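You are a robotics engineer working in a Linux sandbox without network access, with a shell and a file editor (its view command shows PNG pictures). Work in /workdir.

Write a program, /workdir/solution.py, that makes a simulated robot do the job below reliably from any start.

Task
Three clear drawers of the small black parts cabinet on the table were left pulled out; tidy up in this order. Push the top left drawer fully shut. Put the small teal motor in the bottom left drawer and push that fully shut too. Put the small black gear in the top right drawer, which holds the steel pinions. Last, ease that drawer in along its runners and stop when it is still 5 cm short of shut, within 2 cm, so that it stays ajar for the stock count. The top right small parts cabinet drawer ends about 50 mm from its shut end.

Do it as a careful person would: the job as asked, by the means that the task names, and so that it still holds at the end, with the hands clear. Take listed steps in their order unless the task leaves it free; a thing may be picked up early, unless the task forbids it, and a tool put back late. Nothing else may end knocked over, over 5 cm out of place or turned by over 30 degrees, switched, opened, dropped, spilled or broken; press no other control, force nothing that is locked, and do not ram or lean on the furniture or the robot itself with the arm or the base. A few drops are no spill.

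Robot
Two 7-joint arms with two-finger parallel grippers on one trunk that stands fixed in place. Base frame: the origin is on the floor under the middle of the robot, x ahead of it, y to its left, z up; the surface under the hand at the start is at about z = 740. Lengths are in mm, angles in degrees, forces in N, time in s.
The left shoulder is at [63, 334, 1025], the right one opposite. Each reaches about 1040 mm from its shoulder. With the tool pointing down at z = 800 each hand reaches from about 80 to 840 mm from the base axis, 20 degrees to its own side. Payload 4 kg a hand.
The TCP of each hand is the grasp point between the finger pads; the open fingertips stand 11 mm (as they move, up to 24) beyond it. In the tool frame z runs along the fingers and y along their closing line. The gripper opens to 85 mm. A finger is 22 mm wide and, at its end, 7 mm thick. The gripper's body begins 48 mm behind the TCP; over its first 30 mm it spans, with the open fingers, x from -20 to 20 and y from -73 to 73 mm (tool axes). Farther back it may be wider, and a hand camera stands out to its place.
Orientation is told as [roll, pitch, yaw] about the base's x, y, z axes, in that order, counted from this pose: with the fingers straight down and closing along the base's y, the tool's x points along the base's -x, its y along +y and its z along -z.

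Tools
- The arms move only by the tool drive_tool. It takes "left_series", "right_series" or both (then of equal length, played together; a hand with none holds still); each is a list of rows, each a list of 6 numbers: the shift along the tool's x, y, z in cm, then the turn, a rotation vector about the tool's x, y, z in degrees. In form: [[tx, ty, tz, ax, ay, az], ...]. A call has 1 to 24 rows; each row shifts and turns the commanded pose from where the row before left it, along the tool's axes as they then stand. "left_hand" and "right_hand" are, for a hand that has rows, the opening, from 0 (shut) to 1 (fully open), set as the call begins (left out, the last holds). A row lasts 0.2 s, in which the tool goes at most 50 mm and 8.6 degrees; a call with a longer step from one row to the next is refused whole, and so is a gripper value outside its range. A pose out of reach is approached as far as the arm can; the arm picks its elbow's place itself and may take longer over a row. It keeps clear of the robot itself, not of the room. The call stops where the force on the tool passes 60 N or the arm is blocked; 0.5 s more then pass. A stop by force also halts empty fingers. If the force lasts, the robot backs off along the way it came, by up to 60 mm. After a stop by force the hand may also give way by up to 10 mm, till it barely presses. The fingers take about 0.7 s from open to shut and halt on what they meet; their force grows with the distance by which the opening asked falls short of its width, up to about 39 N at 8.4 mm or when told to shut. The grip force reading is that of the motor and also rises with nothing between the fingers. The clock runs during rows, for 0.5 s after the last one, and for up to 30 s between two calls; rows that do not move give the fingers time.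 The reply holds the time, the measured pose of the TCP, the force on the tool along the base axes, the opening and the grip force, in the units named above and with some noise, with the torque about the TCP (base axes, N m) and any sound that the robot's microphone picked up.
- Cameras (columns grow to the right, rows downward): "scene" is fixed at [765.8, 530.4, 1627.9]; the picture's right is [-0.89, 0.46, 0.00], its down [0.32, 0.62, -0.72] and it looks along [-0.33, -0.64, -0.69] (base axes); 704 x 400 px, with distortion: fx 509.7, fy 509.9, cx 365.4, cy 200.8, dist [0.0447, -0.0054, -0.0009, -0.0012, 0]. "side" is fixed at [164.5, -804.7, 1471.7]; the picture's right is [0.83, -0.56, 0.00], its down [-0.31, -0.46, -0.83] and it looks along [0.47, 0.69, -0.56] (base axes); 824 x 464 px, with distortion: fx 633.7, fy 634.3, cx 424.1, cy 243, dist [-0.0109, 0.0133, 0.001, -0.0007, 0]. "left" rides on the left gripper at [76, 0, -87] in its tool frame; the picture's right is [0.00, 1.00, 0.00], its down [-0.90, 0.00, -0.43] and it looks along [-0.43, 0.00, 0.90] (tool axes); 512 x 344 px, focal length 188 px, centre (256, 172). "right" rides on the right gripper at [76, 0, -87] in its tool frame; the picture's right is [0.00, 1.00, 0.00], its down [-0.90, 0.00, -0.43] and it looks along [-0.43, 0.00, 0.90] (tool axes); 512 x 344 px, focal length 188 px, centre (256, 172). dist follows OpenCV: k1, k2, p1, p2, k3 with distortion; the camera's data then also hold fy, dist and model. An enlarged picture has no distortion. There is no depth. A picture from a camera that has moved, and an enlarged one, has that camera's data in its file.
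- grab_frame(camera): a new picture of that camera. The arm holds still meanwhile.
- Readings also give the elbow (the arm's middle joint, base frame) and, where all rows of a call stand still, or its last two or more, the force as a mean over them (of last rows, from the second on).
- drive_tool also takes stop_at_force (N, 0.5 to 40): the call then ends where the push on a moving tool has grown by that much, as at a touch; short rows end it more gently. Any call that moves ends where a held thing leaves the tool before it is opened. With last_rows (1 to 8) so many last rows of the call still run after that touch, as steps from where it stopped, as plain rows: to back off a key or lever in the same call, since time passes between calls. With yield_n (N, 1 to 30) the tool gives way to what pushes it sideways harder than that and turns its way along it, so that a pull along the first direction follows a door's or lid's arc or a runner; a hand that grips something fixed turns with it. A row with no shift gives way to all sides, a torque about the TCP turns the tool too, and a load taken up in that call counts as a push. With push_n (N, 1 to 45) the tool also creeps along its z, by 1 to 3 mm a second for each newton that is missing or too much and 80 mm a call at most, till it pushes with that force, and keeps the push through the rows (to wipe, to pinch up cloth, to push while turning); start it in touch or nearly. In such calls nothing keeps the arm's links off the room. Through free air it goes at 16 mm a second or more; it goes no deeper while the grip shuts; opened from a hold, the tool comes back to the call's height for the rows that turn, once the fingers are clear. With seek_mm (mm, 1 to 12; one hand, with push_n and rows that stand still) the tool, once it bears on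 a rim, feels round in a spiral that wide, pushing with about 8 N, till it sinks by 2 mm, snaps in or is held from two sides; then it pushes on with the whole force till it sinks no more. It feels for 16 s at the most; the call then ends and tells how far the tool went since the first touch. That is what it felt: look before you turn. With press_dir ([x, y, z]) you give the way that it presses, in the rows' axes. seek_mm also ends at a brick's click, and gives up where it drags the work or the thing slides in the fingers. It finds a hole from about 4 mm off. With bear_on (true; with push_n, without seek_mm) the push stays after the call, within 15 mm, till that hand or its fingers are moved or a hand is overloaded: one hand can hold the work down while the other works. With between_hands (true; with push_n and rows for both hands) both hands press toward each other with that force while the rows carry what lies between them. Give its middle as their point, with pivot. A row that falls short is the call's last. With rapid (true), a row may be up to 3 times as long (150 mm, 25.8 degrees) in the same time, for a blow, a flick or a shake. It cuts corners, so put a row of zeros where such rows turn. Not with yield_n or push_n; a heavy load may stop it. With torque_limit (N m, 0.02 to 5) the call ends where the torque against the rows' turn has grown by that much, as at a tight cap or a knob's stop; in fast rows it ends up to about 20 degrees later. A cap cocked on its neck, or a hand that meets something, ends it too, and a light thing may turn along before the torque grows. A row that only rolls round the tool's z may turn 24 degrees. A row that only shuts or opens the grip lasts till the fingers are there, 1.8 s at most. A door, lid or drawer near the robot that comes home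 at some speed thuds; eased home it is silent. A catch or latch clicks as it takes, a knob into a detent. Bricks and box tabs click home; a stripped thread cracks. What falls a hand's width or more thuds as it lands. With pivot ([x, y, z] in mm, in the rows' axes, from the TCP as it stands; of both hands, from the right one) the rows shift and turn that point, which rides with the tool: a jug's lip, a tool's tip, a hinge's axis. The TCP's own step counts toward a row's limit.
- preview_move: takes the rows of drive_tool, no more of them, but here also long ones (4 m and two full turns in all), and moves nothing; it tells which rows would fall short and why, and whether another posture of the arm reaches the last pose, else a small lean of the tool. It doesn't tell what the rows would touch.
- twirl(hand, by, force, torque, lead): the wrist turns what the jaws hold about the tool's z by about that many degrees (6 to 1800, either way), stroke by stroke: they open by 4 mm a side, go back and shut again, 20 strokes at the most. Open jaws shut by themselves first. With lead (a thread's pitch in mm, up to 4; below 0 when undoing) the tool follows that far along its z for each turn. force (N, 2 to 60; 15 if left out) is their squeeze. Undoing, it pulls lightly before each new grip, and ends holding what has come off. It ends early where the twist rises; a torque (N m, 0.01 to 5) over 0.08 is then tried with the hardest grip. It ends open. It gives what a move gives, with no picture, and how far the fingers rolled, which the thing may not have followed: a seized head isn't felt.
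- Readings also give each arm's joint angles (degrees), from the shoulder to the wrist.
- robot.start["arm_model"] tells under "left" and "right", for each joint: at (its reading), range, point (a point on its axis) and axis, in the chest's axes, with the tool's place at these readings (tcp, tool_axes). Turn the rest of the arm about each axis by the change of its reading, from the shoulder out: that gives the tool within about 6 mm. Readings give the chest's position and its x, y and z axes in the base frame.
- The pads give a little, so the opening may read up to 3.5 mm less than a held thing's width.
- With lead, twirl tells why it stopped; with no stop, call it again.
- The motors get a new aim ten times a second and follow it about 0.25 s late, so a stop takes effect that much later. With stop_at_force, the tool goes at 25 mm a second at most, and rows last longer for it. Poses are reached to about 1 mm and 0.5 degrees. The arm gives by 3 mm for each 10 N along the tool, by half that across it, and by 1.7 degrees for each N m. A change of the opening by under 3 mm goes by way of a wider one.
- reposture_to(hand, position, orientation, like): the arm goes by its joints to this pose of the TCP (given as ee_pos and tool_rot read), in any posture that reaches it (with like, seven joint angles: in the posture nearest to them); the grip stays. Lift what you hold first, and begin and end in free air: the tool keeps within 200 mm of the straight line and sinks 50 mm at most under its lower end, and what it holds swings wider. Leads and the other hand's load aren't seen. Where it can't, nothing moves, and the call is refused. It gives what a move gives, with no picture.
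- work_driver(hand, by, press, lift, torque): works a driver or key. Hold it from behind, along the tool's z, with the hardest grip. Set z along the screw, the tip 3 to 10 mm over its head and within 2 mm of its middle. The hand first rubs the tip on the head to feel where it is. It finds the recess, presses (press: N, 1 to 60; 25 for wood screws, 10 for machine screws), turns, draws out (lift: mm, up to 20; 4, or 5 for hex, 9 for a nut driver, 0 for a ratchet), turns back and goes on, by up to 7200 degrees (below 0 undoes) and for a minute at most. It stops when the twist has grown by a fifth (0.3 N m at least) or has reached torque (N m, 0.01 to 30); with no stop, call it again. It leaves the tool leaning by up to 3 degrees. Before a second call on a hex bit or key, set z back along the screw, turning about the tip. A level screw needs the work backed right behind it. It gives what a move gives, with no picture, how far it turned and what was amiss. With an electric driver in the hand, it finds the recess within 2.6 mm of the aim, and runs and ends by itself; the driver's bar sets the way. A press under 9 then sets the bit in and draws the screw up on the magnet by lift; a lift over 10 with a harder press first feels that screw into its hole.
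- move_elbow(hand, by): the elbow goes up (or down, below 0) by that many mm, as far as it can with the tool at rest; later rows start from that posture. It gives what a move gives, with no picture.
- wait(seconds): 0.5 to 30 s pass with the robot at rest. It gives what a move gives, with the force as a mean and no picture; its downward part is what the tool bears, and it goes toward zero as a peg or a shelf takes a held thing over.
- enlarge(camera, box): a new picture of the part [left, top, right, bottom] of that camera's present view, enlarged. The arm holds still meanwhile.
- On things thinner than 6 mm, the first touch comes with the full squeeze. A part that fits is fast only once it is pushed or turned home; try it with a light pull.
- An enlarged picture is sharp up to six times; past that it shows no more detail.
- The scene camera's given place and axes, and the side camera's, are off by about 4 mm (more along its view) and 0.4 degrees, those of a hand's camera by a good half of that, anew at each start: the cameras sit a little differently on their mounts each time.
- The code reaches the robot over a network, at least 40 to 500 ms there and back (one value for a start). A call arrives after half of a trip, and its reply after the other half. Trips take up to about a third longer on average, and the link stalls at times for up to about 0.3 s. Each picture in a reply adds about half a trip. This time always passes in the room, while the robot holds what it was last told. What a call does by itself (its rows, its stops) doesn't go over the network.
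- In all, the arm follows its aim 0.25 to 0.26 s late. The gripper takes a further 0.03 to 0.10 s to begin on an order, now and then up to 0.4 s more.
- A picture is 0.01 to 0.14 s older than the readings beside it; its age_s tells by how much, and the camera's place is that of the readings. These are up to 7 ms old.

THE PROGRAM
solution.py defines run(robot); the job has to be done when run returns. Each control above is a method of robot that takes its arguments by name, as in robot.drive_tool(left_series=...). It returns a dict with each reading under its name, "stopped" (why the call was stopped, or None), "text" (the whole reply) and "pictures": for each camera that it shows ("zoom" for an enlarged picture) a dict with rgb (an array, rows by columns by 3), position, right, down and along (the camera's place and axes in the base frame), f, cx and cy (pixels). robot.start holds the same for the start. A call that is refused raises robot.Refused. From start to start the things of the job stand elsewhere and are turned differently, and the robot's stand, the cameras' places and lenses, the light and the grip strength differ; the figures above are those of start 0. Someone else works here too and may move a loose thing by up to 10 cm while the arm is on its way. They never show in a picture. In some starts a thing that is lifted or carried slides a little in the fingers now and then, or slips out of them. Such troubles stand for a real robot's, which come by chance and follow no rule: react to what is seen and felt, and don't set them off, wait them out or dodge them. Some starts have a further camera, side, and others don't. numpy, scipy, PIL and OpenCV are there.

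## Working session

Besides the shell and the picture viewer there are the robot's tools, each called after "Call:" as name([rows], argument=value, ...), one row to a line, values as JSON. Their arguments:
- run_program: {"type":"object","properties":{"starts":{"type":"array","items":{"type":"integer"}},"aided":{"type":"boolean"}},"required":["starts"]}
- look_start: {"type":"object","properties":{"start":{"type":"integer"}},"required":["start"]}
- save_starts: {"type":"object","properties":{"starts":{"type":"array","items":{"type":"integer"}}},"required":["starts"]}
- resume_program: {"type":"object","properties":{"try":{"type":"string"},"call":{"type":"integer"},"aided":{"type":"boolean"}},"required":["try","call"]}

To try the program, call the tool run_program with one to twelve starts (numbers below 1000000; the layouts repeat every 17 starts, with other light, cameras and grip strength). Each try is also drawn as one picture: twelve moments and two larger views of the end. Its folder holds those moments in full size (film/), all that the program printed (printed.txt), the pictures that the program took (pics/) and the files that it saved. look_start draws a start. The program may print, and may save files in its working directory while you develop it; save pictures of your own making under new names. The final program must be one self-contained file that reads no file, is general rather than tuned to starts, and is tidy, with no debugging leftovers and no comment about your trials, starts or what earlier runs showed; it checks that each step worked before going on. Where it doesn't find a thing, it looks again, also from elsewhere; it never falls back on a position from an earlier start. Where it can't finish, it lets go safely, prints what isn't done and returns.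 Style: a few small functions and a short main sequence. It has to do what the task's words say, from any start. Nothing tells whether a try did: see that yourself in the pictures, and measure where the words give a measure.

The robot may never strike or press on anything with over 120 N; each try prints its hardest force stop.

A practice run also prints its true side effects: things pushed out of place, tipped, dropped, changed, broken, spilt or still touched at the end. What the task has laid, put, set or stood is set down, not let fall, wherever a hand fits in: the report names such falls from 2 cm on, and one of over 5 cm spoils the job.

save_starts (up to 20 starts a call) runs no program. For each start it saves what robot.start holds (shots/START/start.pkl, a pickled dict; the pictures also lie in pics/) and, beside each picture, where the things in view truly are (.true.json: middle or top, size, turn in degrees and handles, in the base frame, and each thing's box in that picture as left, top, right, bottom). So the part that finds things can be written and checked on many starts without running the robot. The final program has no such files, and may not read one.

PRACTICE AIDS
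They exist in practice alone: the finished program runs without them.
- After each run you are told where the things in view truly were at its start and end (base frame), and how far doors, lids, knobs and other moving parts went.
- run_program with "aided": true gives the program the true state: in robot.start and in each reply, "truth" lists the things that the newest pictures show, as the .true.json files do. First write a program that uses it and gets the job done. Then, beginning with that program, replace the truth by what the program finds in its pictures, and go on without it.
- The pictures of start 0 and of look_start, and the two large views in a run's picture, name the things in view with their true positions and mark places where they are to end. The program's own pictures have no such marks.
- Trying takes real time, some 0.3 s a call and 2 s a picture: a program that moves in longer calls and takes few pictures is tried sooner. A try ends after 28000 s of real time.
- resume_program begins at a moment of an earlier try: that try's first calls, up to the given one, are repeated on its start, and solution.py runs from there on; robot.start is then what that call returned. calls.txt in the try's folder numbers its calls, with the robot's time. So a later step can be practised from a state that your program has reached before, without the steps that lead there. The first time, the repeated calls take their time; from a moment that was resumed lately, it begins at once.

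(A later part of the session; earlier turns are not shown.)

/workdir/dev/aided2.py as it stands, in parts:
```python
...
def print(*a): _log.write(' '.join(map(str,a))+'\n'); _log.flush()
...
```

Call:
run_program(starts=[1000,1001,1002,1003,1004,1005,1006,1007,1008,1009,1010,1011])

```text
start 1000: the program ran to its end; ended at 388 s after 231 calls; force stops 0; side effects: none; picture: runs/014_start1000/film.png
truly, at the start (base frame, mm): top left small parts cabinet drawer middle [870.0, 327.0, 925.0], slid to 80.0 (shut 0.0, open 117.0); spare motor middle [524.0, 511.0, 756.0], turned -52.0 degrees; bottom left small parts cabinet drawer inside top [842.0, 327.0, 752.0], turned -90.0 degrees; bottom left small parts cabinet drawer middle [840.0, 327.0, 770.0], slid to 110.0 (shut 0.0, open 117.0); small spur gear middle [378.0, 380.0, 746.0], turned 150.0 degrees; top right small parts cabinet drawer middle [840.0, 213.0, 925.0], slid to 110.0 (shut 0.0, open 117.0); hand brush middle [660.0, -300.0, 999.0], turned -90.0 degrees; pinion gear middle [796.0, 187.0, 912.0], turned 83.0 degrees
truly, at the end (base frame, mm): top left small parts cabinet drawer middle [950.0, 327.0, 925.0], slid to -0.0 (shut 0.0, open 117.0); spare motor middle [933.0, 326.0, 768.0], turned -108.0 degrees; bottom left small parts cabinet drawer middle [950.0, 327.0, 770.0], slid to -0.0 (shut 0.0, open 117.0); small spur gear middle [916.0, 204.0, 913.0], turned 55.0 degrees; top right small parts cabinet drawer inside top [901.0, 213.0, 906.0], turned -90.0 degrees; top right small parts cabinet drawer middle [900.0, 213.0, 925.0], slid to 50.1 (shut 0.0, open 117.0); hand brush middle [660.0, -300.0, 999.0], turned -90.0 degrees
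truly, parts that move: top left small parts cabinet drawer slides from 0 (shut) to 117 (open) mm: 80 at the start, -0 to 80 on the way, -0 at the end; bottom left small parts cabinet drawer slides from 0 (shut) to 117 (open) mm: 110 at the start, -0 to 110 on the way, -0 at the end; top right small parts cabinet drawer slides from 0 (shut) to 117 (open) mm: 110 at the start, 50.1 to 110 on the way, 50.1 at the end; parts scale tare button slides from 0 (shut) to 2 (open) mm: -0 at the start, -0 to -0 on the way, -0 at the end; top tool cabinet drawer slides from 0 (shut) to 375 (open) mm: 0 at the start, 0 to 0 on the way, 0 at the end; second tool cabinet drawer slides from 0 (shut) to 375 (open) mm: 0 at the start, 0 to 0 on the way, 0 at the end; middle left small parts cabinet drawer slides from 0 (shut) to 117 (open) mm: 0 at the start, 0 to 0 on the way, 0 at the end; middle right small parts cabinet drawer slides from 0 (shut) to 117 (open) mm: 0 at the start, 0 to 0 on the way, 0 at the end
Done; the top right drawer is open by 50 mm.

start 1001: the program ran to its end; ended at 348 s after 191 calls; force stops 0; side effects: none; picture: runs/014_start1001/film.png
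truly, at the start (base frame, mm): top left small parts cabinet drawer middle [870.0, -173.0, 925.0], slid to 80.0 (shut 0.0, open 117.0); spare motor middle [375.0, -40.0, 756.0], turned 71.0 degrees; bottom left small parts cabinet drawer inside top [841.0, -173.0, 752.0], turned -90.0 degrees; bottom left small parts cabinet drawer middle [840.0, -173.0, 770.0], slid to 110.0 (shut 0.0, open 117.0); small spur gear middle [528.0, -104.0, 746.0], turned 25.0 degrees; top right small parts cabinet drawer middle [840.0, -287.0, 925.0], slid to 110.0 (shut 0.0, open 117.0); nylon spacer middle [595.0, 140.0, 749.0], turned -90.0 degrees; screw tub middle [630.0, -50.0, 758.0], turned -80.0 degrees
truly, at the end (base frame, mm): top left small parts cabinet drawer middle [950.0, -173.0, 925.0], slid to -0.0 (shut 0.0, open 117.0); spare motor middle [934.0, -177.0, 768.0], turned 72.0 degrees; bottom left small parts cabinet drawer middle [950.0, -173.0, 770.0], slid to -0.0 (shut 0.0, open 117.0); small spur gear middle [913.0, -298.0, 913.0], turned -32.0 degrees; top right small parts cabinet drawer inside top [900.0, -287.0, 906.0], turned -90.0 degrees; top right small parts cabinet drawer middle [898.0, -287.0, 925.0], slid to 51.5 (shut 0.0, open 117.0)
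truly, parts that move: top left small parts cabinet drawer slides from 0 (shut) to 117 (open) mm: 80 at the start, -0 to 80 on the way, -0 at the end; bottom left small parts cabinet drawer slides from 0 (shut) to 117 (open) mm: 110 at the start, -0 to 110 on the way, -0 at the end; top right small parts cabinet drawer slides from 0 (shut) to 117 (open) mm: 110 at the start, 51.5 to 110.5 on the way, 51.5 at the end; parts scale tare button slides from 0 (shut) to 2 (open) mm: -0 at the start, -0 to -0 on the way, -0 at the end; middle left small parts cabinet drawer slides from 0 (shut) to 117 (open) mm: 0 at the start, 0 to 0 on the way, 0 at the end
Done; the top right drawer is open by 51 mm.

start 1002: the program ran to its end; ended at 328 s after 194 calls; force stops 0; side effects: none; picture: runs/014_start1002/film.png
truly, at the start (base frame, mm): top left small parts cabinet drawer middle [820.0, -223.0, 925.0], slid to 80.0 (shut 0.0, open 117.0); spare motor middle [315.0, 48.0, 756.0], turned 11.0 degrees; bottom left small parts cabinet drawer inside top [791.0, -223.0, 752.0], turned -90.0 degrees; bottom left small parts cabinet drawer middle [790.0, -223.0, 770.0], slid to 110.0 (shut 0.0, open 117.0); small spur gear middle [431.0, -125.0, 746.0], turned 164.0 degrees; top right small parts cabinet drawer inside top [791.0, -337.0, 906.0], turned -90.0 degrees; top right small parts cabinet drawer middle [790.0, -337.0, 925.0], slid to 110.0 (shut 0.0, open 117.0); nylon spacer middle [545.0, 90.0, 749.0], turned -90.0 degrees; nylon spacer middle [570.0, 130.0, 749.0], turned -90.0 degrees; screw tub middle [580.0, -100.0, 758.0], turned -80.0 degrees
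truly, at the end (base frame, mm): top left small parts cabinet drawer middle [900.0, -223.0, 925.0], slid to -0.0 (shut 0.0, open 117.0); spare motor middle [884.0, -226.0, 768.0], turned -108.0 degrees; bottom left small parts cabinet drawer middle [900.0, -223.0, 770.0], slid to -0.0 (shut 0.0, open 117.0); small spur gear middle [864.0, -346.0, 913.0], turned 83.0 degrees; top right small parts cabinet drawer inside top [850.0, -337.0, 906.0], turned -90.0 degrees; top right small parts cabinet drawer middle [849.0, -337.0, 925.0], slid to 51.2 (shut 0.0, open 117.0)
truly, parts that move: top left small parts cabinet drawer slides from 0 (shut) to 117 (open) mm: 80 at the start, -0 to 80 on the way, -0 at the end; bottom left small parts cabinet drawer slides from 0 (shut) to 117 (open) mm: 110 at the start, -0 to 110 on the way, -0 at the end; top right small parts cabinet drawer slides from 0 (shut) to 117 (open) mm: 110 at the start, 51.2 to 110 on the way, 51.2 at the end; parts scale tare button slides from 0 (shut) to 2 (open) mm: -0 at the start, -0 to -0 on the way, -0 at the end; middle left small parts cabinet drawer slides from 0 (shut) to 117 (open) mm: 0 at the start, 0 to 0 on the way, 0 at the end
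Done; the top right drawer is open by 52 mm.

start 1003: the program ran to its end; ended at 361 s after 245 calls; force stops 0; side effects: none; picture: runs/014_start1003/film.png
truly, at the start (base frame, mm): top left small parts cabinet drawer middle [820.0, -223.0, 925.0], slid to 80.0 (shut 0.0, open 117.0); spare motor middle [415.0, 153.0, 756.0], turned -9.0 degrees; bottom left small parts cabinet drawer inside top [791.0, -223.0, 752.0], turned -90.0 degrees; bottom left small parts cabinet drawer middle [790.0, -223.0, 770.0], slid to 110.0 (shut 0.0, open 117.0); small spur gear middle [361.0, -146.0, 746.0], turned -40.0 degrees; top right small parts cabinet drawer middle [790.0, -337.0, 925.0], slid to 110.0 (shut 0.0, open 117.0); parts scale tare button middle [524.0, -355.0, 759.0], slid to -0.0 (shut 0.0, open 2.0); nylon spacer middle [545.0, 90.0, 749.0], turned -90.0 degrees
truly, at the end (base frame, mm): top left small parts cabinet drawer middle [900.0, -223.0, 925.0], slid to -0.0 (shut 0.0, open 117.0); spare motor middle [886.0, -226.0, 768.0], turned -107.0 degrees; bottom left small parts cabinet drawer inside top [901.0, -223.0, 752.0], turned -90.0 degrees; bottom left small parts cabinet drawer middle [900.0, -223.0, 770.0], slid to -0.0 (shut 0.0, open 117.0); small spur gear middle [866.0, -346.0, 913.0], turned -132.0 degrees; top right small parts cabinet drawer inside top [852.0, -337.0, 906.0], turned -90.0 degrees; top right small parts cabinet drawer middle [851.0, -337.0, 925.0], slid to 49.0 (shut 0.0, open 117.0)
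truly, parts that move: top left small parts cabinet drawer slides from 0 (shut) to 117 (open) mm: 80 at the start, -0 to 80 on the way, -0 at the end; bottom left small parts cabinet drawer slides from 0 (shut) to 117 (open) mm: 110 at the start, -0 to 110 on the way, -0 at the end; top right small parts cabinet drawer slides from 0 (shut) to 117 (open) mm: 110 at the start, 49 to 110.2 on the way, 49 at the end; parts scale tare button slides from 0 (shut) to 2 (open) mm: -0 at the start, -0 to -0 on the way, -0 at the end; middle left small parts cabinet drawer slides from 0 (shut) to 117 (open) mm: 0 at the start, 0 to 0 on the way, 0 at the end; middle right small parts cabinet drawer slides from 0 (shut) to 117 (open) mm: 0 at the start, 0 to 0 on the way, 0 at the end
Done; the top right drawer is open by 48 mm.

start 1004: the program ran to its end; ended at 268 s after 162 calls; force stops 0; side effects: none; picture: runs/014_start1004/film.png
truly, at the start (base frame, mm): top left small parts cabinet drawer middle [920.0, -23.0, 925.0], slid to 80.0 (shut 0.0, open 117.0); spare motor middle [460.0, 239.0, 756.0], turned 89.0 degrees; bottom left small parts cabinet drawer inside top [891.0, -23.0, 752.0], turned -90.0 degrees; bottom left small parts cabinet drawer middle [890.0, -23.0, 770.0], slid to 110.0 (shut 0.0, open 117.0); small spur gear middle [578.0, 51.0, 746.0], turned -109.0 degrees; top right small parts cabinet drawer inside top [891.0, -137.0, 906.0], turned -90.0 degrees; top right small parts cabinet drawer middle [890.0, -137.0, 925.0], slid to 110.0 (shut 0.0, open 117.0)
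truly, at the end (base frame, mm): top left small parts cabinet drawer middle [1000.0, -23.0, 925.0], slid to -0.0 (shut 0.0, open 117.0); spare motor middle [984.0, -26.0, 768.0], turned 72.0 degrees; bottom left small parts cabinet drawer middle [1000.0, -23.0, 770.0], slid to -0.0 (shut 0.0, open 117.0); small spur gear middle [964.0, -147.0, 913.0], turned -142.0 degrees; top right small parts cabinet drawer inside top [951.0, -137.0, 906.0], turned -90.0 degrees; top right small parts cabinet drawer middle [949.0, -137.0, 925.0], slid to 50.9 (shut 0.0, open 117.0)
truly, parts that move: top left small parts cabinet drawer slides from 0 (shut) to 117 (open) mm: 80 at the start, -0 to 80 on the way, -0 at the end; bottom left small parts cabinet drawer slides from 0 (shut) to 117 (open) mm: 110 at the start, -0 to 110 on the way, -0 at the end; top right small parts cabinet drawer slides from 0 (shut) to 117 (open) mm: 110 at the start, 50.9 to 111.5 on the way, 50.9 at the end; parts scale tare button slides from 0 (shut) to 2 (open) mm: -0 at the start, -0 to -0 on the way, -0 at the end; middle left small parts cabinet drawer slides from 0 (shut) to 117 (open) mm: 0 at the start, 0 to 0 on the way, 0 at the end
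Done; the top right drawer is open by 52 mm.

start 1005: the program ran to its end; ended at 275 s after 162 calls; force stops 0; side effects: none; picture: runs/014_start1005/film.png
truly, at the start (base frame, mm): top left small parts cabinet drawer middle [870.0, -73.0, 925.0], slid to 80.0 (shut 0.0, open 117.0); spare motor middle [326.0, 60.0, 756.0], turned 83.0 degrees; bottom left small parts cabinet drawer inside top [841.0, -73.0, 752.0], turned -90.0 degrees; bottom left small parts cabinet drawer middle [840.0, -73.0, 770.0], slid to 110.0 (shut 0.0, open 117.0); small spur gear middle [541.0, 120.0, 746.0], turned 85.0 degrees; top right small parts cabinet drawer inside top [841.0, -187.0, 906.0], turned -90.0 degrees; top right small parts cabinet drawer middle [840.0, -187.0, 925.0], slid to 110.0 (shut 0.0, open 117.0)
truly, at the end (base frame, mm): top left small parts cabinet drawer middle [950.0, -73.0, 925.0], slid to -0.0 (shut 0.0, open 117.0); spare motor middle [934.0, -76.0, 768.0], turned 72.0 degrees; bottom left small parts cabinet drawer inside top [951.0, -73.0, 752.0], turned -90.0 degrees; bottom left small parts cabinet drawer middle [950.0, -73.0, 770.0], slid to -0.0 (shut 0.0, open 117.0); small spur gear middle [911.0, -203.0, 918.0], turned 80.0 degrees; top right small parts cabinet drawer inside top [903.0, -187.0, 906.0], turned -90.0 degrees; top right small parts cabinet drawer middle [901.0, -187.0, 925.0], slid to 48.7 (shut 0.0, open 117.0)
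truly, parts that move: top left small parts cabinet drawer slides from 0 (shut) to 117 (open) mm: 80 at the start, -0 to 80 on the way, -0 at the end; bottom left small parts cabinet drawer slides from 0 (shut) to 117 (open) mm: 110 at the start, -0 to 110 on the way, -0 at the end; top right small parts cabinet drawer slides from 0 (shut) to 117 (open) mm: 110 at the start, 48.7 to 110 on the way, 48.7 at the end; parts scale tare button slides from 0 (shut) to 2 (open) mm: -0 at the start, -0 to -0 on the way, -0 at the end; middle left small parts cabinet drawer slides from 0 (shut) to 117 (open) mm: 0 at the start, 0 to 0 on the way, 0 at the end
Done; the top right drawer is open by 48 mm.

start 1006: the program ran to its end; ended at 293 s after 165 calls; force stops 0; side effects: none; picture: runs/014_start1006/film.png
truly, at the start (base frame, mm): top left small parts cabinet drawer middle [770.0, -73.0, 925.0], slid to 80.0 (shut 0.0, open 117.0); spare motor middle [382.0, 259.0, 756.0], turned -80.0 degrees; bottom left small parts cabinet drawer inside top [741.0, -73.0, 752.0], turned -90.0 degrees; bottom left small parts cabinet drawer middle [740.0, -73.0, 770.0], slid to 110.0 (shut 0.0, open 117.0); small spur gear middle [346.0, 26.0, 746.0], turned 30.0 degrees; top right small parts cabinet drawer inside top [741.0, -187.0, 906.0], turned -90.0 degrees; top right small parts cabinet drawer middle [740.0, -187.0, 925.0], slid to 110.0 (shut 0.0, open 117.0); screw tub middle [530.0, 50.0, 758.0], turned -80.0 degrees
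truly, at the end (base frame, mm): top left small parts cabinet drawer middle [850.0, -73.0, 925.0], slid to -0.0 (shut 0.0, open 117.0); spare motor middle [833.0, -77.0, 768.0], turned 71.0 degrees; bottom left small parts cabinet drawer middle [850.0, -73.0, 770.0], slid to -0.0 (shut 0.0, open 117.0); small spur gear middle [816.0, -198.0, 913.0], turned -20.0 degrees; top right small parts cabinet drawer inside top [802.0, -187.0, 906.0], turned -90.0 degrees; top right small parts cabinet drawer middle [801.0, -187.0, 925.0], slid to 49.2 (shut 0.0, open 117.0)
truly, parts that move: top left small parts cabinet drawer slides from 0 (shut) to 117 (open) mm: 80 at the start, -0 to 80 on the way, -0 at the end; bottom left small parts cabinet drawer slides from 0 (shut) to 117 (open) mm: 110 at the start, -0 to 110.2 on the way, -0 at the end; top right small parts cabinet drawer slides from 0 (shut) to 117 (open) mm: 110 at the start, 49.2 to 110.1 on the way, 49.2 at the end; parts scale tare button slides from 0 (shut) to 2 (open) mm: -0 at the start, -0 to -0 on the way, -0 at the end; middle left small parts cabinet drawer slides from 0 (shut) to 117 (open) mm: 0 at the start, 0 to 0 on the way, 0 at the end
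Done; the top right drawer is open by 48 mm.

start 1007: the program ran to its end; ended at 330 s after 189 calls; force stops 0; side effects: none; picture: runs/014_start1007/film.png
truly, at the start (base frame, mm): top left small parts cabinet drawer middle [770.0, -73.0, 925.0], slid to 80.0 (shut 0.0, open 117.0); spare motor middle [327.0, 139.0, 756.0], turned -136.0 degrees; bottom left small parts cabinet drawer inside top [741.0, -73.0, 752.0], turned -90.0 degrees; bottom left small parts cabinet drawer middle [740.0, -73.0, 770.0], slid to 110.0 (shut 0.0, open 117.0); small spur gear middle [431.0, 23.0, 746.0], turned -73.0 degrees; top right small parts cabinet drawer inside top [741.0, -187.0, 906.0], turned -90.0 degrees; top right small parts cabinet drawer middle [740.0, -187.0, 925.0], slid to 110.0 (shut 0.0, open 117.0); pinion gear middle [693.0, -188.0, 912.0], turned -9.0 degrees; pinion gear middle [696.0, -213.0, 912.0], turned 83.0 degrees; pinion gear middle [698.0, -157.0, 912.0], turned 115.0 degrees; pinion gear middle [723.0, -217.0, 912.0], turned -37.0 degrees; pinion gear middle [727.0, -187.0, 912.0], turned -113.0 degrees; pinion gear middle [728.0, -155.0, 912.0], turned 85.0 degrees; parts scale tare button middle [474.0, -205.0, 759.0], slid to -0.0 (shut 0.0, open 2.0); bearing bush middle [726.0, -70.0, 910.0], turned -134.0 degrees; pinion gear middle [755.0, -160.0, 912.0], turned -178.0 degrees
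truly, at the end (base frame, mm): top left small parts cabinet drawer middle [850.0, -73.0, 925.0], slid to -0.0 (shut 0.0, open 117.0); spare motor middle [832.0, -75.0, 768.0], turned 72.0 degrees; bottom left small parts cabinet drawer middle [850.0, -73.0, 770.0], slid to -0.0 (shut 0.0, open 117.0); small spur gear middle [815.0, -199.0, 913.0], turned -111.0 degrees; top right small parts cabinet drawer inside top [802.0, -187.0, 906.0], turned -90.0 degrees; top right small parts cabinet drawer middle [801.0, -187.0, 925.0], slid to 49.1 (shut 0.0, open 117.0)
truly, parts that move: top left small parts cabinet drawer slides from 0 (shut) to 117 (open) mm: 80 at the start, -0 to 80 on the way, -0 at the end; bottom left small parts cabinet drawer slides from 0 (shut) to 117 (open) mm: 110 at the start, -0 to 110 on the way, -0 at the end; top right small parts cabinet drawer slides from 0 (shut) to 117 (open) mm: 110 at the start, 49.1 to 110.3 on the way, 49.1 at the end; parts scale tare button slides from 0 (shut) to 2 (open) mm: -0 at the start, -0 to -0 on the way, -0 at the end; middle left small parts cabinet drawer slides from 0 (shut) to 117 (open) mm: 0 at the start, 0 to 0 on the way, 0 at the end
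Done; the top right drawer is open by 50 mm.

start 1008: the program ran to its end; ended at 319 s after 204 calls; force stops 0; side effects: none; picture: runs/014_start1008/film.png
truly, at the start (base frame, mm): top left small parts cabinet drawer middle [820.0, 177.0, 925.0], slid to 80.0 (shut 0.0, open 117.0); spare motor middle [364.0, 512.0, 756.0], turned 53.0 degrees; bottom left small parts cabinet drawer inside top [791.0, 177.0, 752.0], turned -90.0 degrees; bottom left small parts cabinet drawer middle [790.0, 177.0, 770.0], slid to 110.0 (shut 0.0, open 117.0); small spur gear middle [353.0, 213.0, 746.0], turned -42.0 degrees; top right small parts cabinet drawer inside top [791.0, 63.0, 906.0], turned -90.0 degrees; top right small parts cabinet drawer middle [790.0, 63.0, 925.0], slid to 110.0 (shut 0.0, open 117.0); parts scale tare button middle [524.0, 45.0, 759.0], slid to -0.0 (shut 0.0, open 2.0)
truly, at the end (base frame, mm): top left small parts cabinet drawer middle [900.0, 177.0, 925.0], slid to -0.0 (shut 0.0, open 117.0); spare motor middle [884.0, 177.0, 768.0], turned 72.0 degrees; bottom left small parts cabinet drawer middle [900.0, 177.0, 770.0], slid to -0.0 (shut 0.0, open 117.0); small spur gear middle [863.0, 52.0, 913.0], turned -71.0 degrees; top right small parts cabinet drawer inside top [850.0, 63.0, 906.0], turned -90.0 degrees; top right small parts cabinet drawer middle [849.0, 63.0, 925.0], slid to 51.3 (shut 0.0, open 117.0); hand brush middle [610.0, -450.0, 999.0], turned -90.0 degrees
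truly, parts that move: top left small parts cabinet drawer slides from 0 (shut) to 117 (open) mm: 80 at the start, -0 to 80 on the way, -0 at the end; bottom left small parts cabinet drawer slides from 0 (shut) to 117 (open) mm: 110 at the start, -0 to 110 on the way, -0 at the end; top right small parts cabinet drawer slides from 0 (shut) to 117 (open) mm: 110 at the start, 51.3 to 110 on the way, 51.3 at the end; parts scale tare button slides from 0 (shut) to 2 (open) mm: -0 at the start, -0 to -0 on the way, -0 at the end; top tool cabinet drawer slides from 0 (shut) to 375 (open) mm: 0 at the start, 0 to 0 on the way, 0 at the end; second tool cabinet drawer slides from 0 (shut) to 375 (open) mm: 0 at the start, 0 to 0 on the way, 0 at the end; middle left small parts cabinet drawer slides from 0 (shut) to 117 (open) mm: 0 at the start, 0 to 0 on the way, 0 at the end
Done; the top right drawer is open by 52 mm.

start 1009: the program ran to its end; ended at 266 s after 162 calls; force stops 0; side effects: none; picture: runs/014_start1009/film.png
truly, at the start (base frame, mm): top left small parts cabinet drawer middle [870.0, -73.0, 925.0], slid to 80.0 (shut 0.0, open 117.0); spare motor middle [426.0, 172.0, 756.0], turned -101.0 degrees; bottom left small parts cabinet drawer inside top [841.0, -73.0, 752.0], turned -90.0 degrees; bottom left small parts cabinet drawer middle [840.0, -73.0, 770.0], slid to 110.0 (shut 0.0, open 117.0); small spur gear middle [383.0, -48.0, 746.0], turned 2.0 degrees; top right small parts cabinet drawer inside top [841.0, -187.0, 906.0], turned -90.0 degrees; top right small parts cabinet drawer middle [840.0, -187.0, 925.0], slid to 110.0 (shut 0.0, open 117.0); parts scale tare button middle [574.0, -205.0, 759.0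], slid to -0.0 (shut 0.0, open 2.0)
truly, at the end (base frame, mm): top left small parts cabinet drawer middle [950.0, -73.0, 925.0], slid to -0.0 (shut 0.0, open 117.0); spare motor middle [937.0, -78.0, 768.0], turned -106.0 degrees; bottom left small parts cabinet drawer middle [950.0, -73.0, 770.0], slid to -0.0 (shut 0.0, open 117.0); small spur gear middle [910.0, -201.0, 918.0], turned -35.0 degrees; top right small parts cabinet drawer inside top [901.0, -187.0, 906.0], turned -90.0 degrees; top right small parts cabinet drawer middle [899.0, -187.0, 925.0], slid to 50.7 (shut 0.0, open 117.0)
truly, parts that move: top left small parts cabinet drawer slides from 0 (shut) to 117 (open) mm: 80 at the start, -0 to 80 on the way, -0 at the end; bottom left small parts cabinet drawer slides from 0 (shut) to 117 (open) mm: 110 at the start, -0 to 110 on the way, -0 at the end; top right small parts cabinet drawer slides from 0 (shut) to 117 (open) mm: 110 at the start, 50.7 to 112.9 on the way, 50.7 at the end; parts scale tare button slides from 0 (shut) to 2 (open) mm: -0 at the start, -0 to -0 on the way, -0 at the end; middle left small parts cabinet drawer slides from 0 (shut) to 117 (open) mm: 0 at the start, 0 to 0 on the way, 0 at the end; middle right small parts cabinet drawer slides from 0 (shut) to 117 (open) mm: 0 at the start, 0 to 0 on the way, 0 at the end
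Done; the top right drawer is open by 50 mm.

start 1010: the program ran to its end; ended at 281 s after 162 calls; force stops 0; side effects: none; picture: runs/014_start1010/film.png
truly, at the start (base frame, mm): top left small parts cabinet drawer middle [920.0, -23.0, 925.0], slid to 80.0 (shut 0.0, open 117.0); spare motor middle [464.0, 62.0, 756.0], turned 38.0 degrees; bottom left small parts cabinet drawer inside top [891.0, -23.0, 752.0], turned -90.0 degrees; bottom left small parts cabinet drawer middle [890.0, -23.0, 770.0], slid to 110.0 (shut 0.0, open 117.0); small spur gear middle [573.0, 70.0, 746.0], turned -149.0 degrees; top right small parts cabinet drawer inside top [891.0, -137.0, 906.0], turned -90.0 degrees; top right small parts cabinet drawer middle [890.0, -137.0, 925.0], slid to 110.0 (shut 0.0, open 117.0)
truly, at the end (base frame, mm): top left small parts cabinet drawer middle [1000.0, -23.0, 925.0], slid to -0.0 (shut 0.0, open 117.0); spare motor middle [986.0, -24.0, 768.0], turned 73.0 degrees; bottom left small parts cabinet drawer inside top [1001.0, -23.0, 752.0], turned -90.0 degrees; bottom left small parts cabinet drawer middle [1000.0, -23.0, 770.0], slid to -0.0 (shut 0.0, open 117.0); small spur gear middle [964.0, -150.0, 913.0], turned -176.0 degrees; top right small parts cabinet drawer middle [949.0, -137.0, 925.0], slid to 50.5 (shut 0.0, open 117.0)
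truly, parts that move: top left small parts cabinet drawer slides from 0 (shut) to 117 (open) mm: 80 at the start, -0 to 80 on the way, -0 at the end; bottom left small parts cabinet drawer slides from 0 (shut) to 117 (open) mm: 110 at the start, -0 to 110.2 on the way, -0 at the end; top right small parts cabinet drawer slides from 0 (shut) to 117 (open) mm: 110 at the start, 50.5 to 110.7 on the way, 50.5 at the end; parts scale tare button slides from 0 (shut) to 2 (open) mm: -0 at the start, -0 to -0 on the way, -0 at the end; middle left small parts cabinet drawer slides from 0 (shut) to 117 (open) mm: 0 at the start, 0 to 0 on the way, 0 at the end; middle right small parts cabinet drawer slides from 0 (shut) to 117 (open) mm: 0 at the start, 0 to 0 on the way, 0 at the end
Done; the top right drawer is open by 50 mm.

start 1011: the program ran to its end; ended at 268 s after 163 calls; force stops 0; side effects: none; picture: runs/014_start1011/film.png
truly, at the start (base frame, mm): top left small parts cabinet drawer middle [776.0, -454.0, 925.0], slid to 80.0 (shut 0.0, open 117.0); spare motor middle [476.0, -2.0, 756.0], turned -174.0 degrees; bottom left small parts cabinet drawer inside top [756.0, -434.0, 752.0], turned -135.0 degrees; bottom left small parts cabinet drawer middle [754.0, -433.0, 770.0], slid to 110.0 (shut 0.0, open 117.0); small spur gear middle [577.0, -106.0, 746.0], turned -177.0 degrees; top right small parts cabinet drawer inside top [675.0, -515.0, 906.0], turned -135.0 degrees; top right small parts cabinet drawer middle [674.0, -514.0, 925.0], slid to 110.0 (shut 0.0, open 117.0); pinion gear middle [624.0, -501.0, 912.0], turned 38.0 degrees; pinion gear middle [640.0, -481.0, 912.0], turned -54.0 degrees; pinion gear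 middle [641.0, -523.0, 912.0], turned -82.0 degrees; pinion gear middle [665.0, -505.0, 912.0], turned -158.0 degrees; hand brush middle [184.0, -750.0, 999.0], turned -135.0 degrees; pinion gear middle [665.0, -462.0, 912.0], turned 70.0 degrees; pinion gear middle [688.0, -483.0, 912.0], turned 40.0 degrees; pinion gear middle [704.0, -505.0, 912.0], turned 137.0 degrees; bearing bush middle [721.0, -445.0, 910.0], turned -107.0 degrees
truly, at the end (base frame, mm): top left small parts cabinet drawer middle [832.0, -511.0, 925.0], slid to -0.0 (shut 0.0, open 117.0); spare motor middle [819.0, -503.0, 768.0], turned 27.0 degrees; bottom left small parts cabinet drawer inside top [833.0, -512.0, 752.0], turned -135.0 degrees; bottom left small parts cabinet drawer middle [832.0, -511.0, 770.0], slid to -0.0 (shut 0.0, open 117.0); small spur gear middle [717.0, -574.0, 913.0], turned 116.0 degrees; top right small parts cabinet drawer middle [716.0, -556.0, 925.0], slid to 50.7 (shut 0.0, open 117.0)
truly, parts that move: top left small parts cabinet drawer slides from 0 (shut) to 117 (open) mm: 80 at the start, -0 to 80 on the way, -0 at the end; bottom left small parts cabinet drawer slides from 0 (shut) to 117 (open) mm: 110 at the start, -0 to 110 on the way, -0 at the end; top right small parts cabinet drawer slides from 0 (shut) to 117 (open) mm: 110 at the start, 50.7 to 110 on the way, 50.7 at the end; parts scale tare button slides from 0 (shut) to 2 (open) mm: -0 at the start, -0 to -0 on the way, -0 at the end; middle left small parts cabinet drawer slides from 0 (shut) to 117 (open) mm: 0 at the start, 0 to 0 on the way, 0 at the end
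Done; the top right drawer is open by 52 mm.
```

```bash
cd /workdir; cmp dev/main.py solution.py && echo "solution = clean main"; ls runs/014_start1003; sed -n 50,125p runs/014_start1003/calls.txt | cut -c1-170
```

```text
solution = clean main
calls.txt
film
film.png
pics
printed.txt
solution.py
50 94.2 s grab_frame
51 94.3 s enlarge
52 94.5 s grab_frame
53 94.6 s enlarge
54 94.7 s enlarge
55 94.9 s preview_move
56 98.8 s drive_tool
57 100.7 s drive_tool
58 102.0 s drive_tool
59 102.2 s grab_frame
60 102.3 s enlarge
61 103.5 s drive_tool
62 107.0 s drive_tool
63 107.0 s grab_frame
64 107.1 s enlarge
65 108.6 s drive_tool
66 110.8 s drive_tool
67 113.5 s drive_tool
68 115.8 s drive_tool
69 118.5 s reposture_to
70 118.5 s preview_move
71 121.2 s drive_tool
72 121.3 s grab_frame
73 121.4 s enlarge
74 122.4 s drive_tool
75 123.1 s drive_tool
76 126.4 s reposture_to
77 126.5 s grab_frame
78 126.7 s enlarge
79 126.8 s grab_frame
80 127.0 s enlarge
81 127.1 s preview_move
82 131.0 s drive_tool
83 132.9 s drive_tool
84 134.2 s drive_tool
85 134.3 s grab_frame
86 134.4 s enlarge
87 135.4 s drive_tool
88 138.8 s drive_tool
89 138.8 s grab_frame
90 138.9 s enlarge
91 140.5 s drive_tool
92 142.7 s drive_tool
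93 144.0 s drive_tool
94 146.6 s reposture_to
95 146.6 s preview_move
96 149.4 s drive_tool
97 149.5 s grab_frame
98 149.5 s enlarge
99 150.5 s drive_tool
100 151.2 s drive_tool
101 154.5 s reposture_to
102 154.7 s grab_frame
103 154.9 s enlarge
104 155.0 s grab_frame
105 155.2 s enlarge
106 155.3 s preview_move
107 158.7 s drive_tool
108 159.8 s drive_tool
109 161.2 s drive_tool
110 161.2 s grab_frame
111 161.3 s enlarge
112 162.4 s drive_tool
113 165.8 s drive_tool
114 165.8 s grab_frame
115 165.9 s enlarge
116 167.6 s drive_tool
117 169.3 s drive_tool
118 173.8 s drive_tool
119 175.7 s drive_tool
120 177.1 s drive_tool
121 180.7 s drive_tool
122 181.6 s drive_tool
123 182.6 s drive_tool
124 184.9 s drive_tool
125 187.6 s drive_tool
```

View /workdir/runs/014_start1003/film.png

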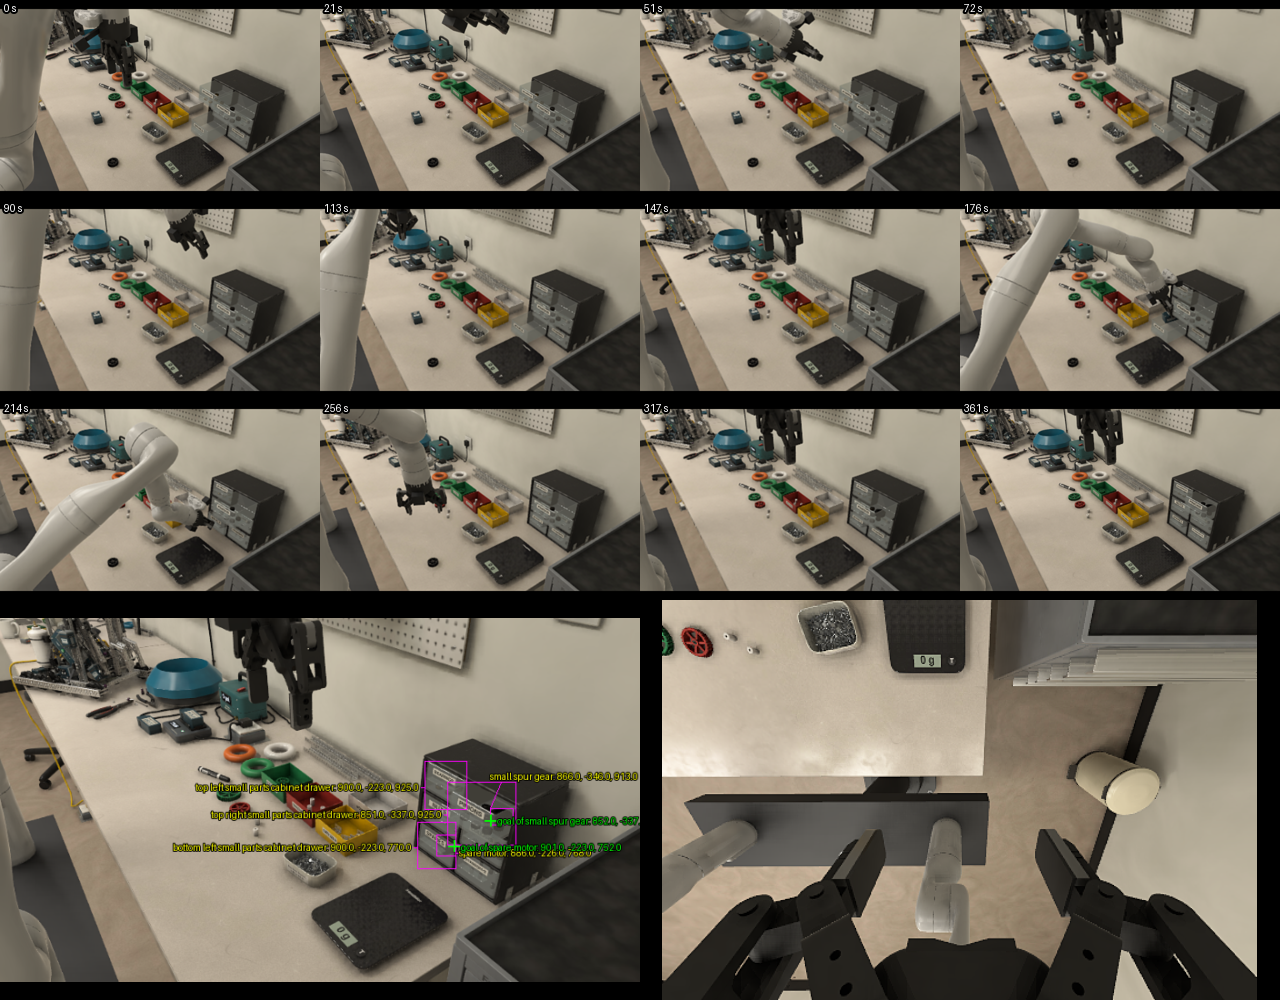

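```bash
cd /workdir; cat > retries.py <<'E'
import sys,glob,re
for d in sorted(glob.glob(f'runs/{sys.argv[1]}_start*')):
    C=[l.split() for l in open(d+'/calls.txt') if l[0].isdigit()]
    s=''.join({'drive_tool':'d','grab_frame':'g','enlarge':'e','preview_move':'p','reposture_to':'R'}[c[3]] for c in C)
    out=[]
    for m in re.finditer(r'p(d{3,}ged{2,}ge|d{3,}ge(?=d{1,4}R))(d+)R',s):
        T=[round(float(C[i][1])-float(C[i-1][1]),1) for i in range(m.start(2),m.end(2))]
        out.append(f'#{m.start()+1} looks={m.group(1).count("g")} then {len(T)} {T if len(T)<9 else ""}')
    print(d[-9:],len(C),' | '.join(out))
E
python3 retries.py 014; python3 retries.py 009; grep -h "SETBACK" runs/009_*/log.txt | cut -c1-130
```

```text
start1000 231 #62 looks=2 then 11  | #139 looks=2 then 3 [2.0, 2.4, 1.4] | #185 looks=2 then 11 
start1001 191 #54 looks=2 then 11  | #116 looks=2 then 3 [2.0, 2.4, 1.5] | #145 looks=2 then 11 
start1002 194 #55 looks=2 then 11  | #117 looks=2 then 5 [1.3, 1.7, 2.6, 1.8, 1.7] | #148 looks=2 then 11 
start1003 245 #55 looks=2 then 4 [1.5, 2.2, 2.7, 2.3] | #81 looks=2 then 3 [1.6, 2.2, 1.3] | #106 looks=2 then 11  | #168 looks=2 then 5 [1.6, 1.6, 3.1, 1.5, 1.6] | #199 looks=2 then 11 
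start1004 162 #54 looks=2 then 11  | #116 looks=2 then 11 
start1005 162 #54 looks=2 then 11  | #116 looks=2 then 11 
start1006 165 #56 looks=2 then 12  | #119 looks=2 then 11 
start1007 189 #55 looks=2 then 3 [1.8, 2.3, 1.3] | #80 looks=2 then 12  | #143 looks=2 then 11 
start1008 204 #62 looks=2 then 3 [1.7, 2.3, 1.2] | #96 looks=2 then 11  | #158 looks=2 then 11 
start1009 162 #54 looks=2 then 11  | #116 looks=2 then 11 
start1010 162 #54 looks=2 then 11  | #116 looks=2 then 11 
start1011 163 #54 looks=2 then 12  | #117 looks=2 then 11 
9_start34 189 #56 looks=2 then 5 [1.3, 1.6, 2.7, 2.2, 1.6] | #83 looks=2 then 11  | #143 looks=2 then 11 
9_start35 199 #59 looks=2 then 3 [1.9, 2.7, 1.2] | #85 looks=2 then 11  | #153 looks=2 then 11 
9_start36 161 #55 looks=2 then 11  | #115 looks=2 then 11 
9_start37 236 #79 looks=2 then 3 [2.0, 2.3, 1.3] | #127 looks=2 then 11  | #190 looks=2 then 11 
9_start38 164 #57 looks=2 then 11  | #118 looks=2 then 11 
9_start39 226 #58 looks=2 then 5 [1.3, 1.6, 2.1, 2.1, 1.6] | #89 looks=2 then 3 [1.7, 2.2, 1.0] | #119 looks=2 then 11  | #180 looks=2 then 11 
SETBACK the right hand did not get there (stopped in row 11 (right hand): the held thing left the tool; the commanded pose is now 
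SETBACK the motor is not where it was
SETBACK the motor is not where it was
SETBACK the left hand did not get there (stopped in row 8 (left hand): the held thing left the tool; the commanded pose is now the
SETBACK the motor is not where it was
```

Call:
run_program(starts=[1012,1013,1014,1015,1016])

```text
start 1012: the program ran to its end; ended at 288 s after 189 calls; force stops 0; side effects: none; picture: runs/015_start1012/film.png
truly, at the start (base frame, mm): top left small parts cabinet drawer middle [920.0, -423.0, 925.0], slid to 80.0 (shut 0.0, open 117.0); spare motor middle [504.0, -241.0, 756.0], turned -74.0 degrees; bottom left small parts cabinet drawer inside top [891.0, -423.0, 752.0], turned -90.0 degrees; bottom left small parts cabinet drawer middle [890.0, -423.0, 770.0], slid to 110.0 (shut 0.0, open 117.0); small spur gear middle [448.0, -361.0, 746.0], turned -68.0 degrees; top right small parts cabinet drawer inside top [891.0, -537.0, 906.0], turned -90.0 degrees; top right small parts cabinet drawer middle [890.0, -537.0, 925.0], slid to 110.0 (shut 0.0, open 117.0)
truly, at the end (base frame, mm): top left small parts cabinet drawer middle [1000.0, -423.0, 925.0], slid to -0.0 (shut 0.0, open 117.0); spare motor middle [984.0, -428.0, 768.0], turned -109.0 degrees; bottom left small parts cabinet drawer middle [1000.0, -423.0, 770.0], slid to -0.0 (shut 0.0, open 117.0); small spur gear middle [964.0, -549.0, 913.0], turned -91.0 degrees; top right small parts cabinet drawer inside top [952.0, -537.0, 906.0], turned -90.0 degrees; top right small parts cabinet drawer middle [951.0, -537.0, 925.0], slid to 49.1 (shut 0.0, open 117.0)
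truly, parts that move: top left small parts cabinet drawer slides from 0 (shut) to 117 (open) mm: 80 at the start, -0 to 80 on the way, -0 at the end; bottom left small parts cabinet drawer slides from 0 (shut) to 117 (open) mm: 110 at the start, -0 to 110.4 on the way, -0 at the end; top right small parts cabinet drawer slides from 0 (shut) to 117 (open) mm: 110 at the start, 49.1 to 110.9 on the way, 49.1 at the end; parts scale tare button slides from 0 (shut) to 2 (open) mm: -0 at the start, -0 to -0 on the way, -0 at the end; middle left small parts cabinet drawer slides from 0 (shut) to 117 (open) mm: 0 at the start, 0 to 0 on the way, 0 at the end
Done; the top right drawer is open by 47 mm.

start 1013: the program ran to its end; ended at 273 s after 162 calls; force stops 0; side effects: none; picture: runs/015_start1013/film.png
truly, at the start (base frame, mm): top left small parts cabinet drawer middle [920.0, -23.0, 925.0], slid to 80.0 (shut 0.0, open 117.0); spare motor middle [476.0, 210.0, 756.0], turned -162.0 degrees; bottom left small parts cabinet drawer inside top [891.0, -23.0, 752.0], turned -90.0 degrees; bottom left small parts cabinet drawer middle [890.0, -23.0, 770.0], slid to 110.0 (shut 0.0, open 117.0); small spur gear middle [399.0, 26.0, 746.0], turned 171.0 degrees; top right small parts cabinet drawer middle [890.0, -137.0, 925.0], slid to 110.0 (shut 0.0, open 117.0)
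truly, at the end (base frame, mm): top left small parts cabinet drawer middle [1000.0, -23.0, 925.0], slid to -0.0 (shut 0.0, open 117.0); spare motor middle [988.0, -24.0, 768.0], turned -111.0 degrees; bottom left small parts cabinet drawer middle [1000.0, -23.0, 770.0], slid to -0.0 (shut 0.0, open 117.0); small spur gear middle [970.0, -150.0, 913.0], turned 159.0 degrees; top right small parts cabinet drawer inside top [957.0, -137.0, 906.0], turned -90.0 degrees; top right small parts cabinet drawer middle [955.0, -137.0, 925.0], slid to 44.7 (shut 0.0, open 117.0)
truly, parts that move: top left small parts cabinet drawer slides from 0 (shut) to 117 (open) mm: 80 at the start, -0 to 80 on the way, -0 at the end; bottom left small parts cabinet drawer slides from 0 (shut) to 117 (open) mm: 110 at the start, -0 to 110 on the way, -0 at the end; top right small parts cabinet drawer slides from 0 (shut) to 117 (open) mm: 110 at the start, 44.7 to 110 on the way, 44.7 at the end; parts scale tare button slides from 0 (shut) to 2 (open) mm: -0 at the start, -0 to -0 on the way, -0 at the end; middle left small parts cabinet drawer slides from 0 (shut) to 117 (open) mm: 0 at the start, 0 to 0 on the way, 0 at the end; middle right small parts cabinet drawer slides from 0 (shut) to 117 (open) mm: 0 at the start, 0 to 0 on the way, 0 at the end; bottom right small parts cabinet drawer slides from 0 (shut) to 117 (open) mm: 0 at the start, 0 to 0 on the way, 0 at the end; light switch rocker turns from -7 (shut) to 7 (open) degrees: 7 at the start, 7 to 7 on the way, 7 at the end
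Done; the top right drawer is open by 44 mm.

start 1014: the program ran to its end; ended at 173 s after 95 calls; force stops 0; side effects: none; picture: runs/015_start1014/film.png
truly, at the start (base frame, mm): top left small parts cabinet drawer middle [770.0, 27.0, 925.0], slid to 80.0 (shut 0.0, open 117.0); spare motor middle [429.0, 281.0, 756.0], turned 62.0 degrees; bottom left small parts cabinet drawer inside top [742.0, 27.0, 752.0], turned -90.0 degrees; bottom left small parts cabinet drawer middle [740.0, 27.0, 770.0], slid to 110.0 (shut 0.0, open 117.0); small spur gear middle [352.0, 48.0, 746.0], turned 161.0 degrees; top right small parts cabinet drawer inside top [741.0, -87.0, 906.0], turned -90.0 degrees; top right small parts cabinet drawer middle [740.0, -87.0, 925.0], slid to 110.0 (shut 0.0, open 117.0); parts scale tare button middle [474.0, -105.0, 759.0], slid to -0.0 (shut 0.0, open 2.0); pinion gear middle [693.0, -88.0, 912.0], turned -9.0 degrees; pinion gear middle [696.0, -113.0, 912.0], turned 83.0 degrees; pinion gear middle [698.0, -57.0, 912.0], turned 115.0 degrees; pinion gear middle [723.0, -117.0, 912.0], turned -37.0 degrees; pinion gear middle [727.0, -87.0, 912.0], turned -113.0 degrees
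truly, at the end (base frame, mm): top left small parts cabinet drawer middle [850.0, 27.0, 925.0], slid to -0.0 (shut 0.0, open 117.0); spare motor middle [835.0, 21.0, 768.0], turned 71.0 degrees; bottom left small parts cabinet drawer middle [850.0, 27.0, 770.0], slid to -0.0 (shut 0.0, open 117.0); small spur gear middle [352.0, 48.0, 746.0], turned 161.0 degrees; top right small parts cabinet drawer inside top [741.0, -87.0, 906.0], turned -90.0 degrees; top right small parts cabinet drawer middle [740.0, -87.0, 925.0], slid to 110.0 (shut 0.0, open 117.0); pinion gear middle [698.0, -57.0, 912.0], turned 115.0 degrees; pinion gear middle [693.0, -88.0, 912.0], turned -9.0 degrees; pinion gear middle [728.0, -55.0, 912.0], turned 85.0 degrees; pinion gear middle [696.0, -113.0, 912.0], turned 83.0 degrees; pinion gear middle [727.0, -87.0, 912.0], turned -113.0 degrees; pinion gear middle [755.0, -60.0, 912.0], turned -178.0 degrees; pinion gear middle [723.0, -117.0, 912.0], turned -37.0 degrees; bearing bush middle [806.0, 30.0, 910.0], turned -134.0 degrees; bearing bush middle [804.0, -6.0, 910.0], turned -62.0 degrees; bearing bush middle [805.0, 57.0, 910.0], turned -159.0 degrees
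truly, parts that move: top left small parts cabinet drawer slides from 0 (shut) to 117 (open) mm: 80 at the start, -0 to 80 on the way, -0 at the end; bottom left small parts cabinet drawer slides from 0 (shut) to 117 (open) mm: 110 at the start, -0 to 110.4 on the way, -0 at the end; top right small parts cabinet drawer slides from 0 (shut) to 117 (open) mm: 110 at the start, 110 to 110 on the way, 110 at the end; parts scale tare button slides from 0 (shut) to 2 (open) mm: -0 at the start, -0 to -0 on the way, -0 at the end; middle left small parts cabinet drawer slides from 0 (shut) to 117 (open) mm: 0 at the start, 0 to 0 on the way, 0 at the end
Stopped: it found no way there; nothing moved. Not done: shut the bottom left drawer; put the gear in the top right drawer; leave the top right drawer ajar
The hands stay where they are: it found no way there; nothing moved

start 1015: the program ran to its end; ended at 264 s after 163 calls; force stops 0; side effects: none; picture: runs/015_start1015/film.png
truly, at the start (base frame, mm): top left small parts cabinet drawer middle [920.0, 77.0, 925.0], slid to 80.0 (shut 0.0, open 117.0); spare motor middle [455.0, 145.0, 756.0], turned -154.0 degrees; bottom left small parts cabinet drawer inside top [892.0, 77.0, 752.0], turned -90.0 degrees; bottom left small parts cabinet drawer middle [890.0, 77.0, 770.0], slid to 110.0 (shut 0.0, open 117.0); small spur gear middle [557.0, 259.0, 746.0], turned 88.0 degrees; top right small parts cabinet drawer inside top [891.0, -37.0, 906.0], turned -90.0 degrees; top right small parts cabinet drawer middle [890.0, -37.0, 925.0], slid to 110.0 (shut 0.0, open 117.0)
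truly, at the end (base frame, mm): top left small parts cabinet drawer middle [1000.0, 77.0, 925.0], slid to -0.0 (shut 0.0, open 117.0); spare motor middle [982.0, 75.0, 768.0], turned -108.0 degrees; bottom left small parts cabinet drawer middle [1000.0, 77.0, 770.0], slid to -0.0 (shut 0.0, open 117.0); small spur gear middle [967.0, -49.0, 913.0], turned 105.0 degrees; top right small parts cabinet drawer inside top [952.0, -37.0, 906.0], turned -90.0 degrees; top right small parts cabinet drawer middle [951.0, -37.0, 925.0], slid to 49.1 (shut 0.0, open 117.0)
truly, parts that move: top left small parts cabinet drawer slides from 0 (shut) to 117 (open) mm: 80 at the start, -0 to 80 on the way, -0 at the end; bottom left small parts cabinet drawer slides from 0 (shut) to 117 (open) mm: 110 at the start, -0 to 110.3 on the way, -0 at the end; top right small parts cabinet drawer slides from 0 (shut) to 117 (open) mm: 110 at the start, 49.1 to 113.3 on the way, 49.1 at the end; parts scale tare button slides from 0 (shut) to 2 (open) mm: -0 at the start, -0 to -0 on the way, -0 at the end; middle left small parts cabinet drawer slides from 0 (shut) to 117 (open) mm: 0 at the start, 0 to 0 on the way, 0 at the end
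Done; the top right drawer is open by 50 mm.

start 1016: the program ran to its end; ended at 293 s after 191 calls; force stops 0; side effects: none; picture: runs/015_start1016/film.png
truly, at the start (base frame, mm): top left small parts cabinet drawer middle [870.0, -173.0, 925.0], slid to 80.0 (shut 0.0, open 117.0); spare motor middle [379.0, -121.0, 756.0], turned -69.0 degrees; bottom left small parts cabinet drawer inside top [841.0, -173.0, 752.0], turned -90.0 degrees; bottom left small parts cabinet drawer middle [840.0, -173.0, 770.0], slid to 110.0 (shut 0.0, open 117.0); small spur gear middle [498.0, -46.0, 746.0], turned 32.0 degrees; top right small parts cabinet drawer inside top [841.0, -287.0, 906.0], turned -90.0 degrees; top right small parts cabinet drawer middle [840.0, -287.0, 925.0], slid to 110.0 (shut 0.0, open 117.0)
truly, at the end (base frame, mm): top left small parts cabinet drawer middle [950.0, -173.0, 925.0], slid to -0.0 (shut 0.0, open 117.0); spare motor middle [936.0, -176.0, 768.0], turned -106.0 degrees; bottom left small parts cabinet drawer middle [950.0, -173.0, 770.0], slid to -0.0 (shut 0.0, open 117.0); small spur gear middle [913.0, -299.0, 913.0], turned 30.0 degrees; top right small parts cabinet drawer inside top [901.0, -287.0, 906.0], turned -90.0 degrees; top right small parts cabinet drawer middle [899.0, -287.0, 925.0], slid to 50.4 (shut 0.0, open 117.0)
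truly, parts that move: top left small parts cabinet drawer slides from 0 (shut) to 117 (open) mm: 80 at the start, -0 to 80 on the way, -0 at the end; bottom left small parts cabinet drawer slides from 0 (shut) to 117 (open) mm: 110 at the start, -0 to 110 on the way, -0 at the end; top right small parts cabinet drawer slides from 0 (shut) to 117 (open) mm: 110 at the start, 50.4 to 110 on the way, 50.4 at the end; parts scale tare button slides from 0 (shut) to 2 (open) mm: -0 at the start, -0 to -0 on the way, -0 at the end; middle left small parts cabinet drawer slides from 0 (shut) to 117 (open) mm: 0 at the start, 0 to 0 on the way, 0 at the end
Done; the top right drawer is open by 50 mm.
```

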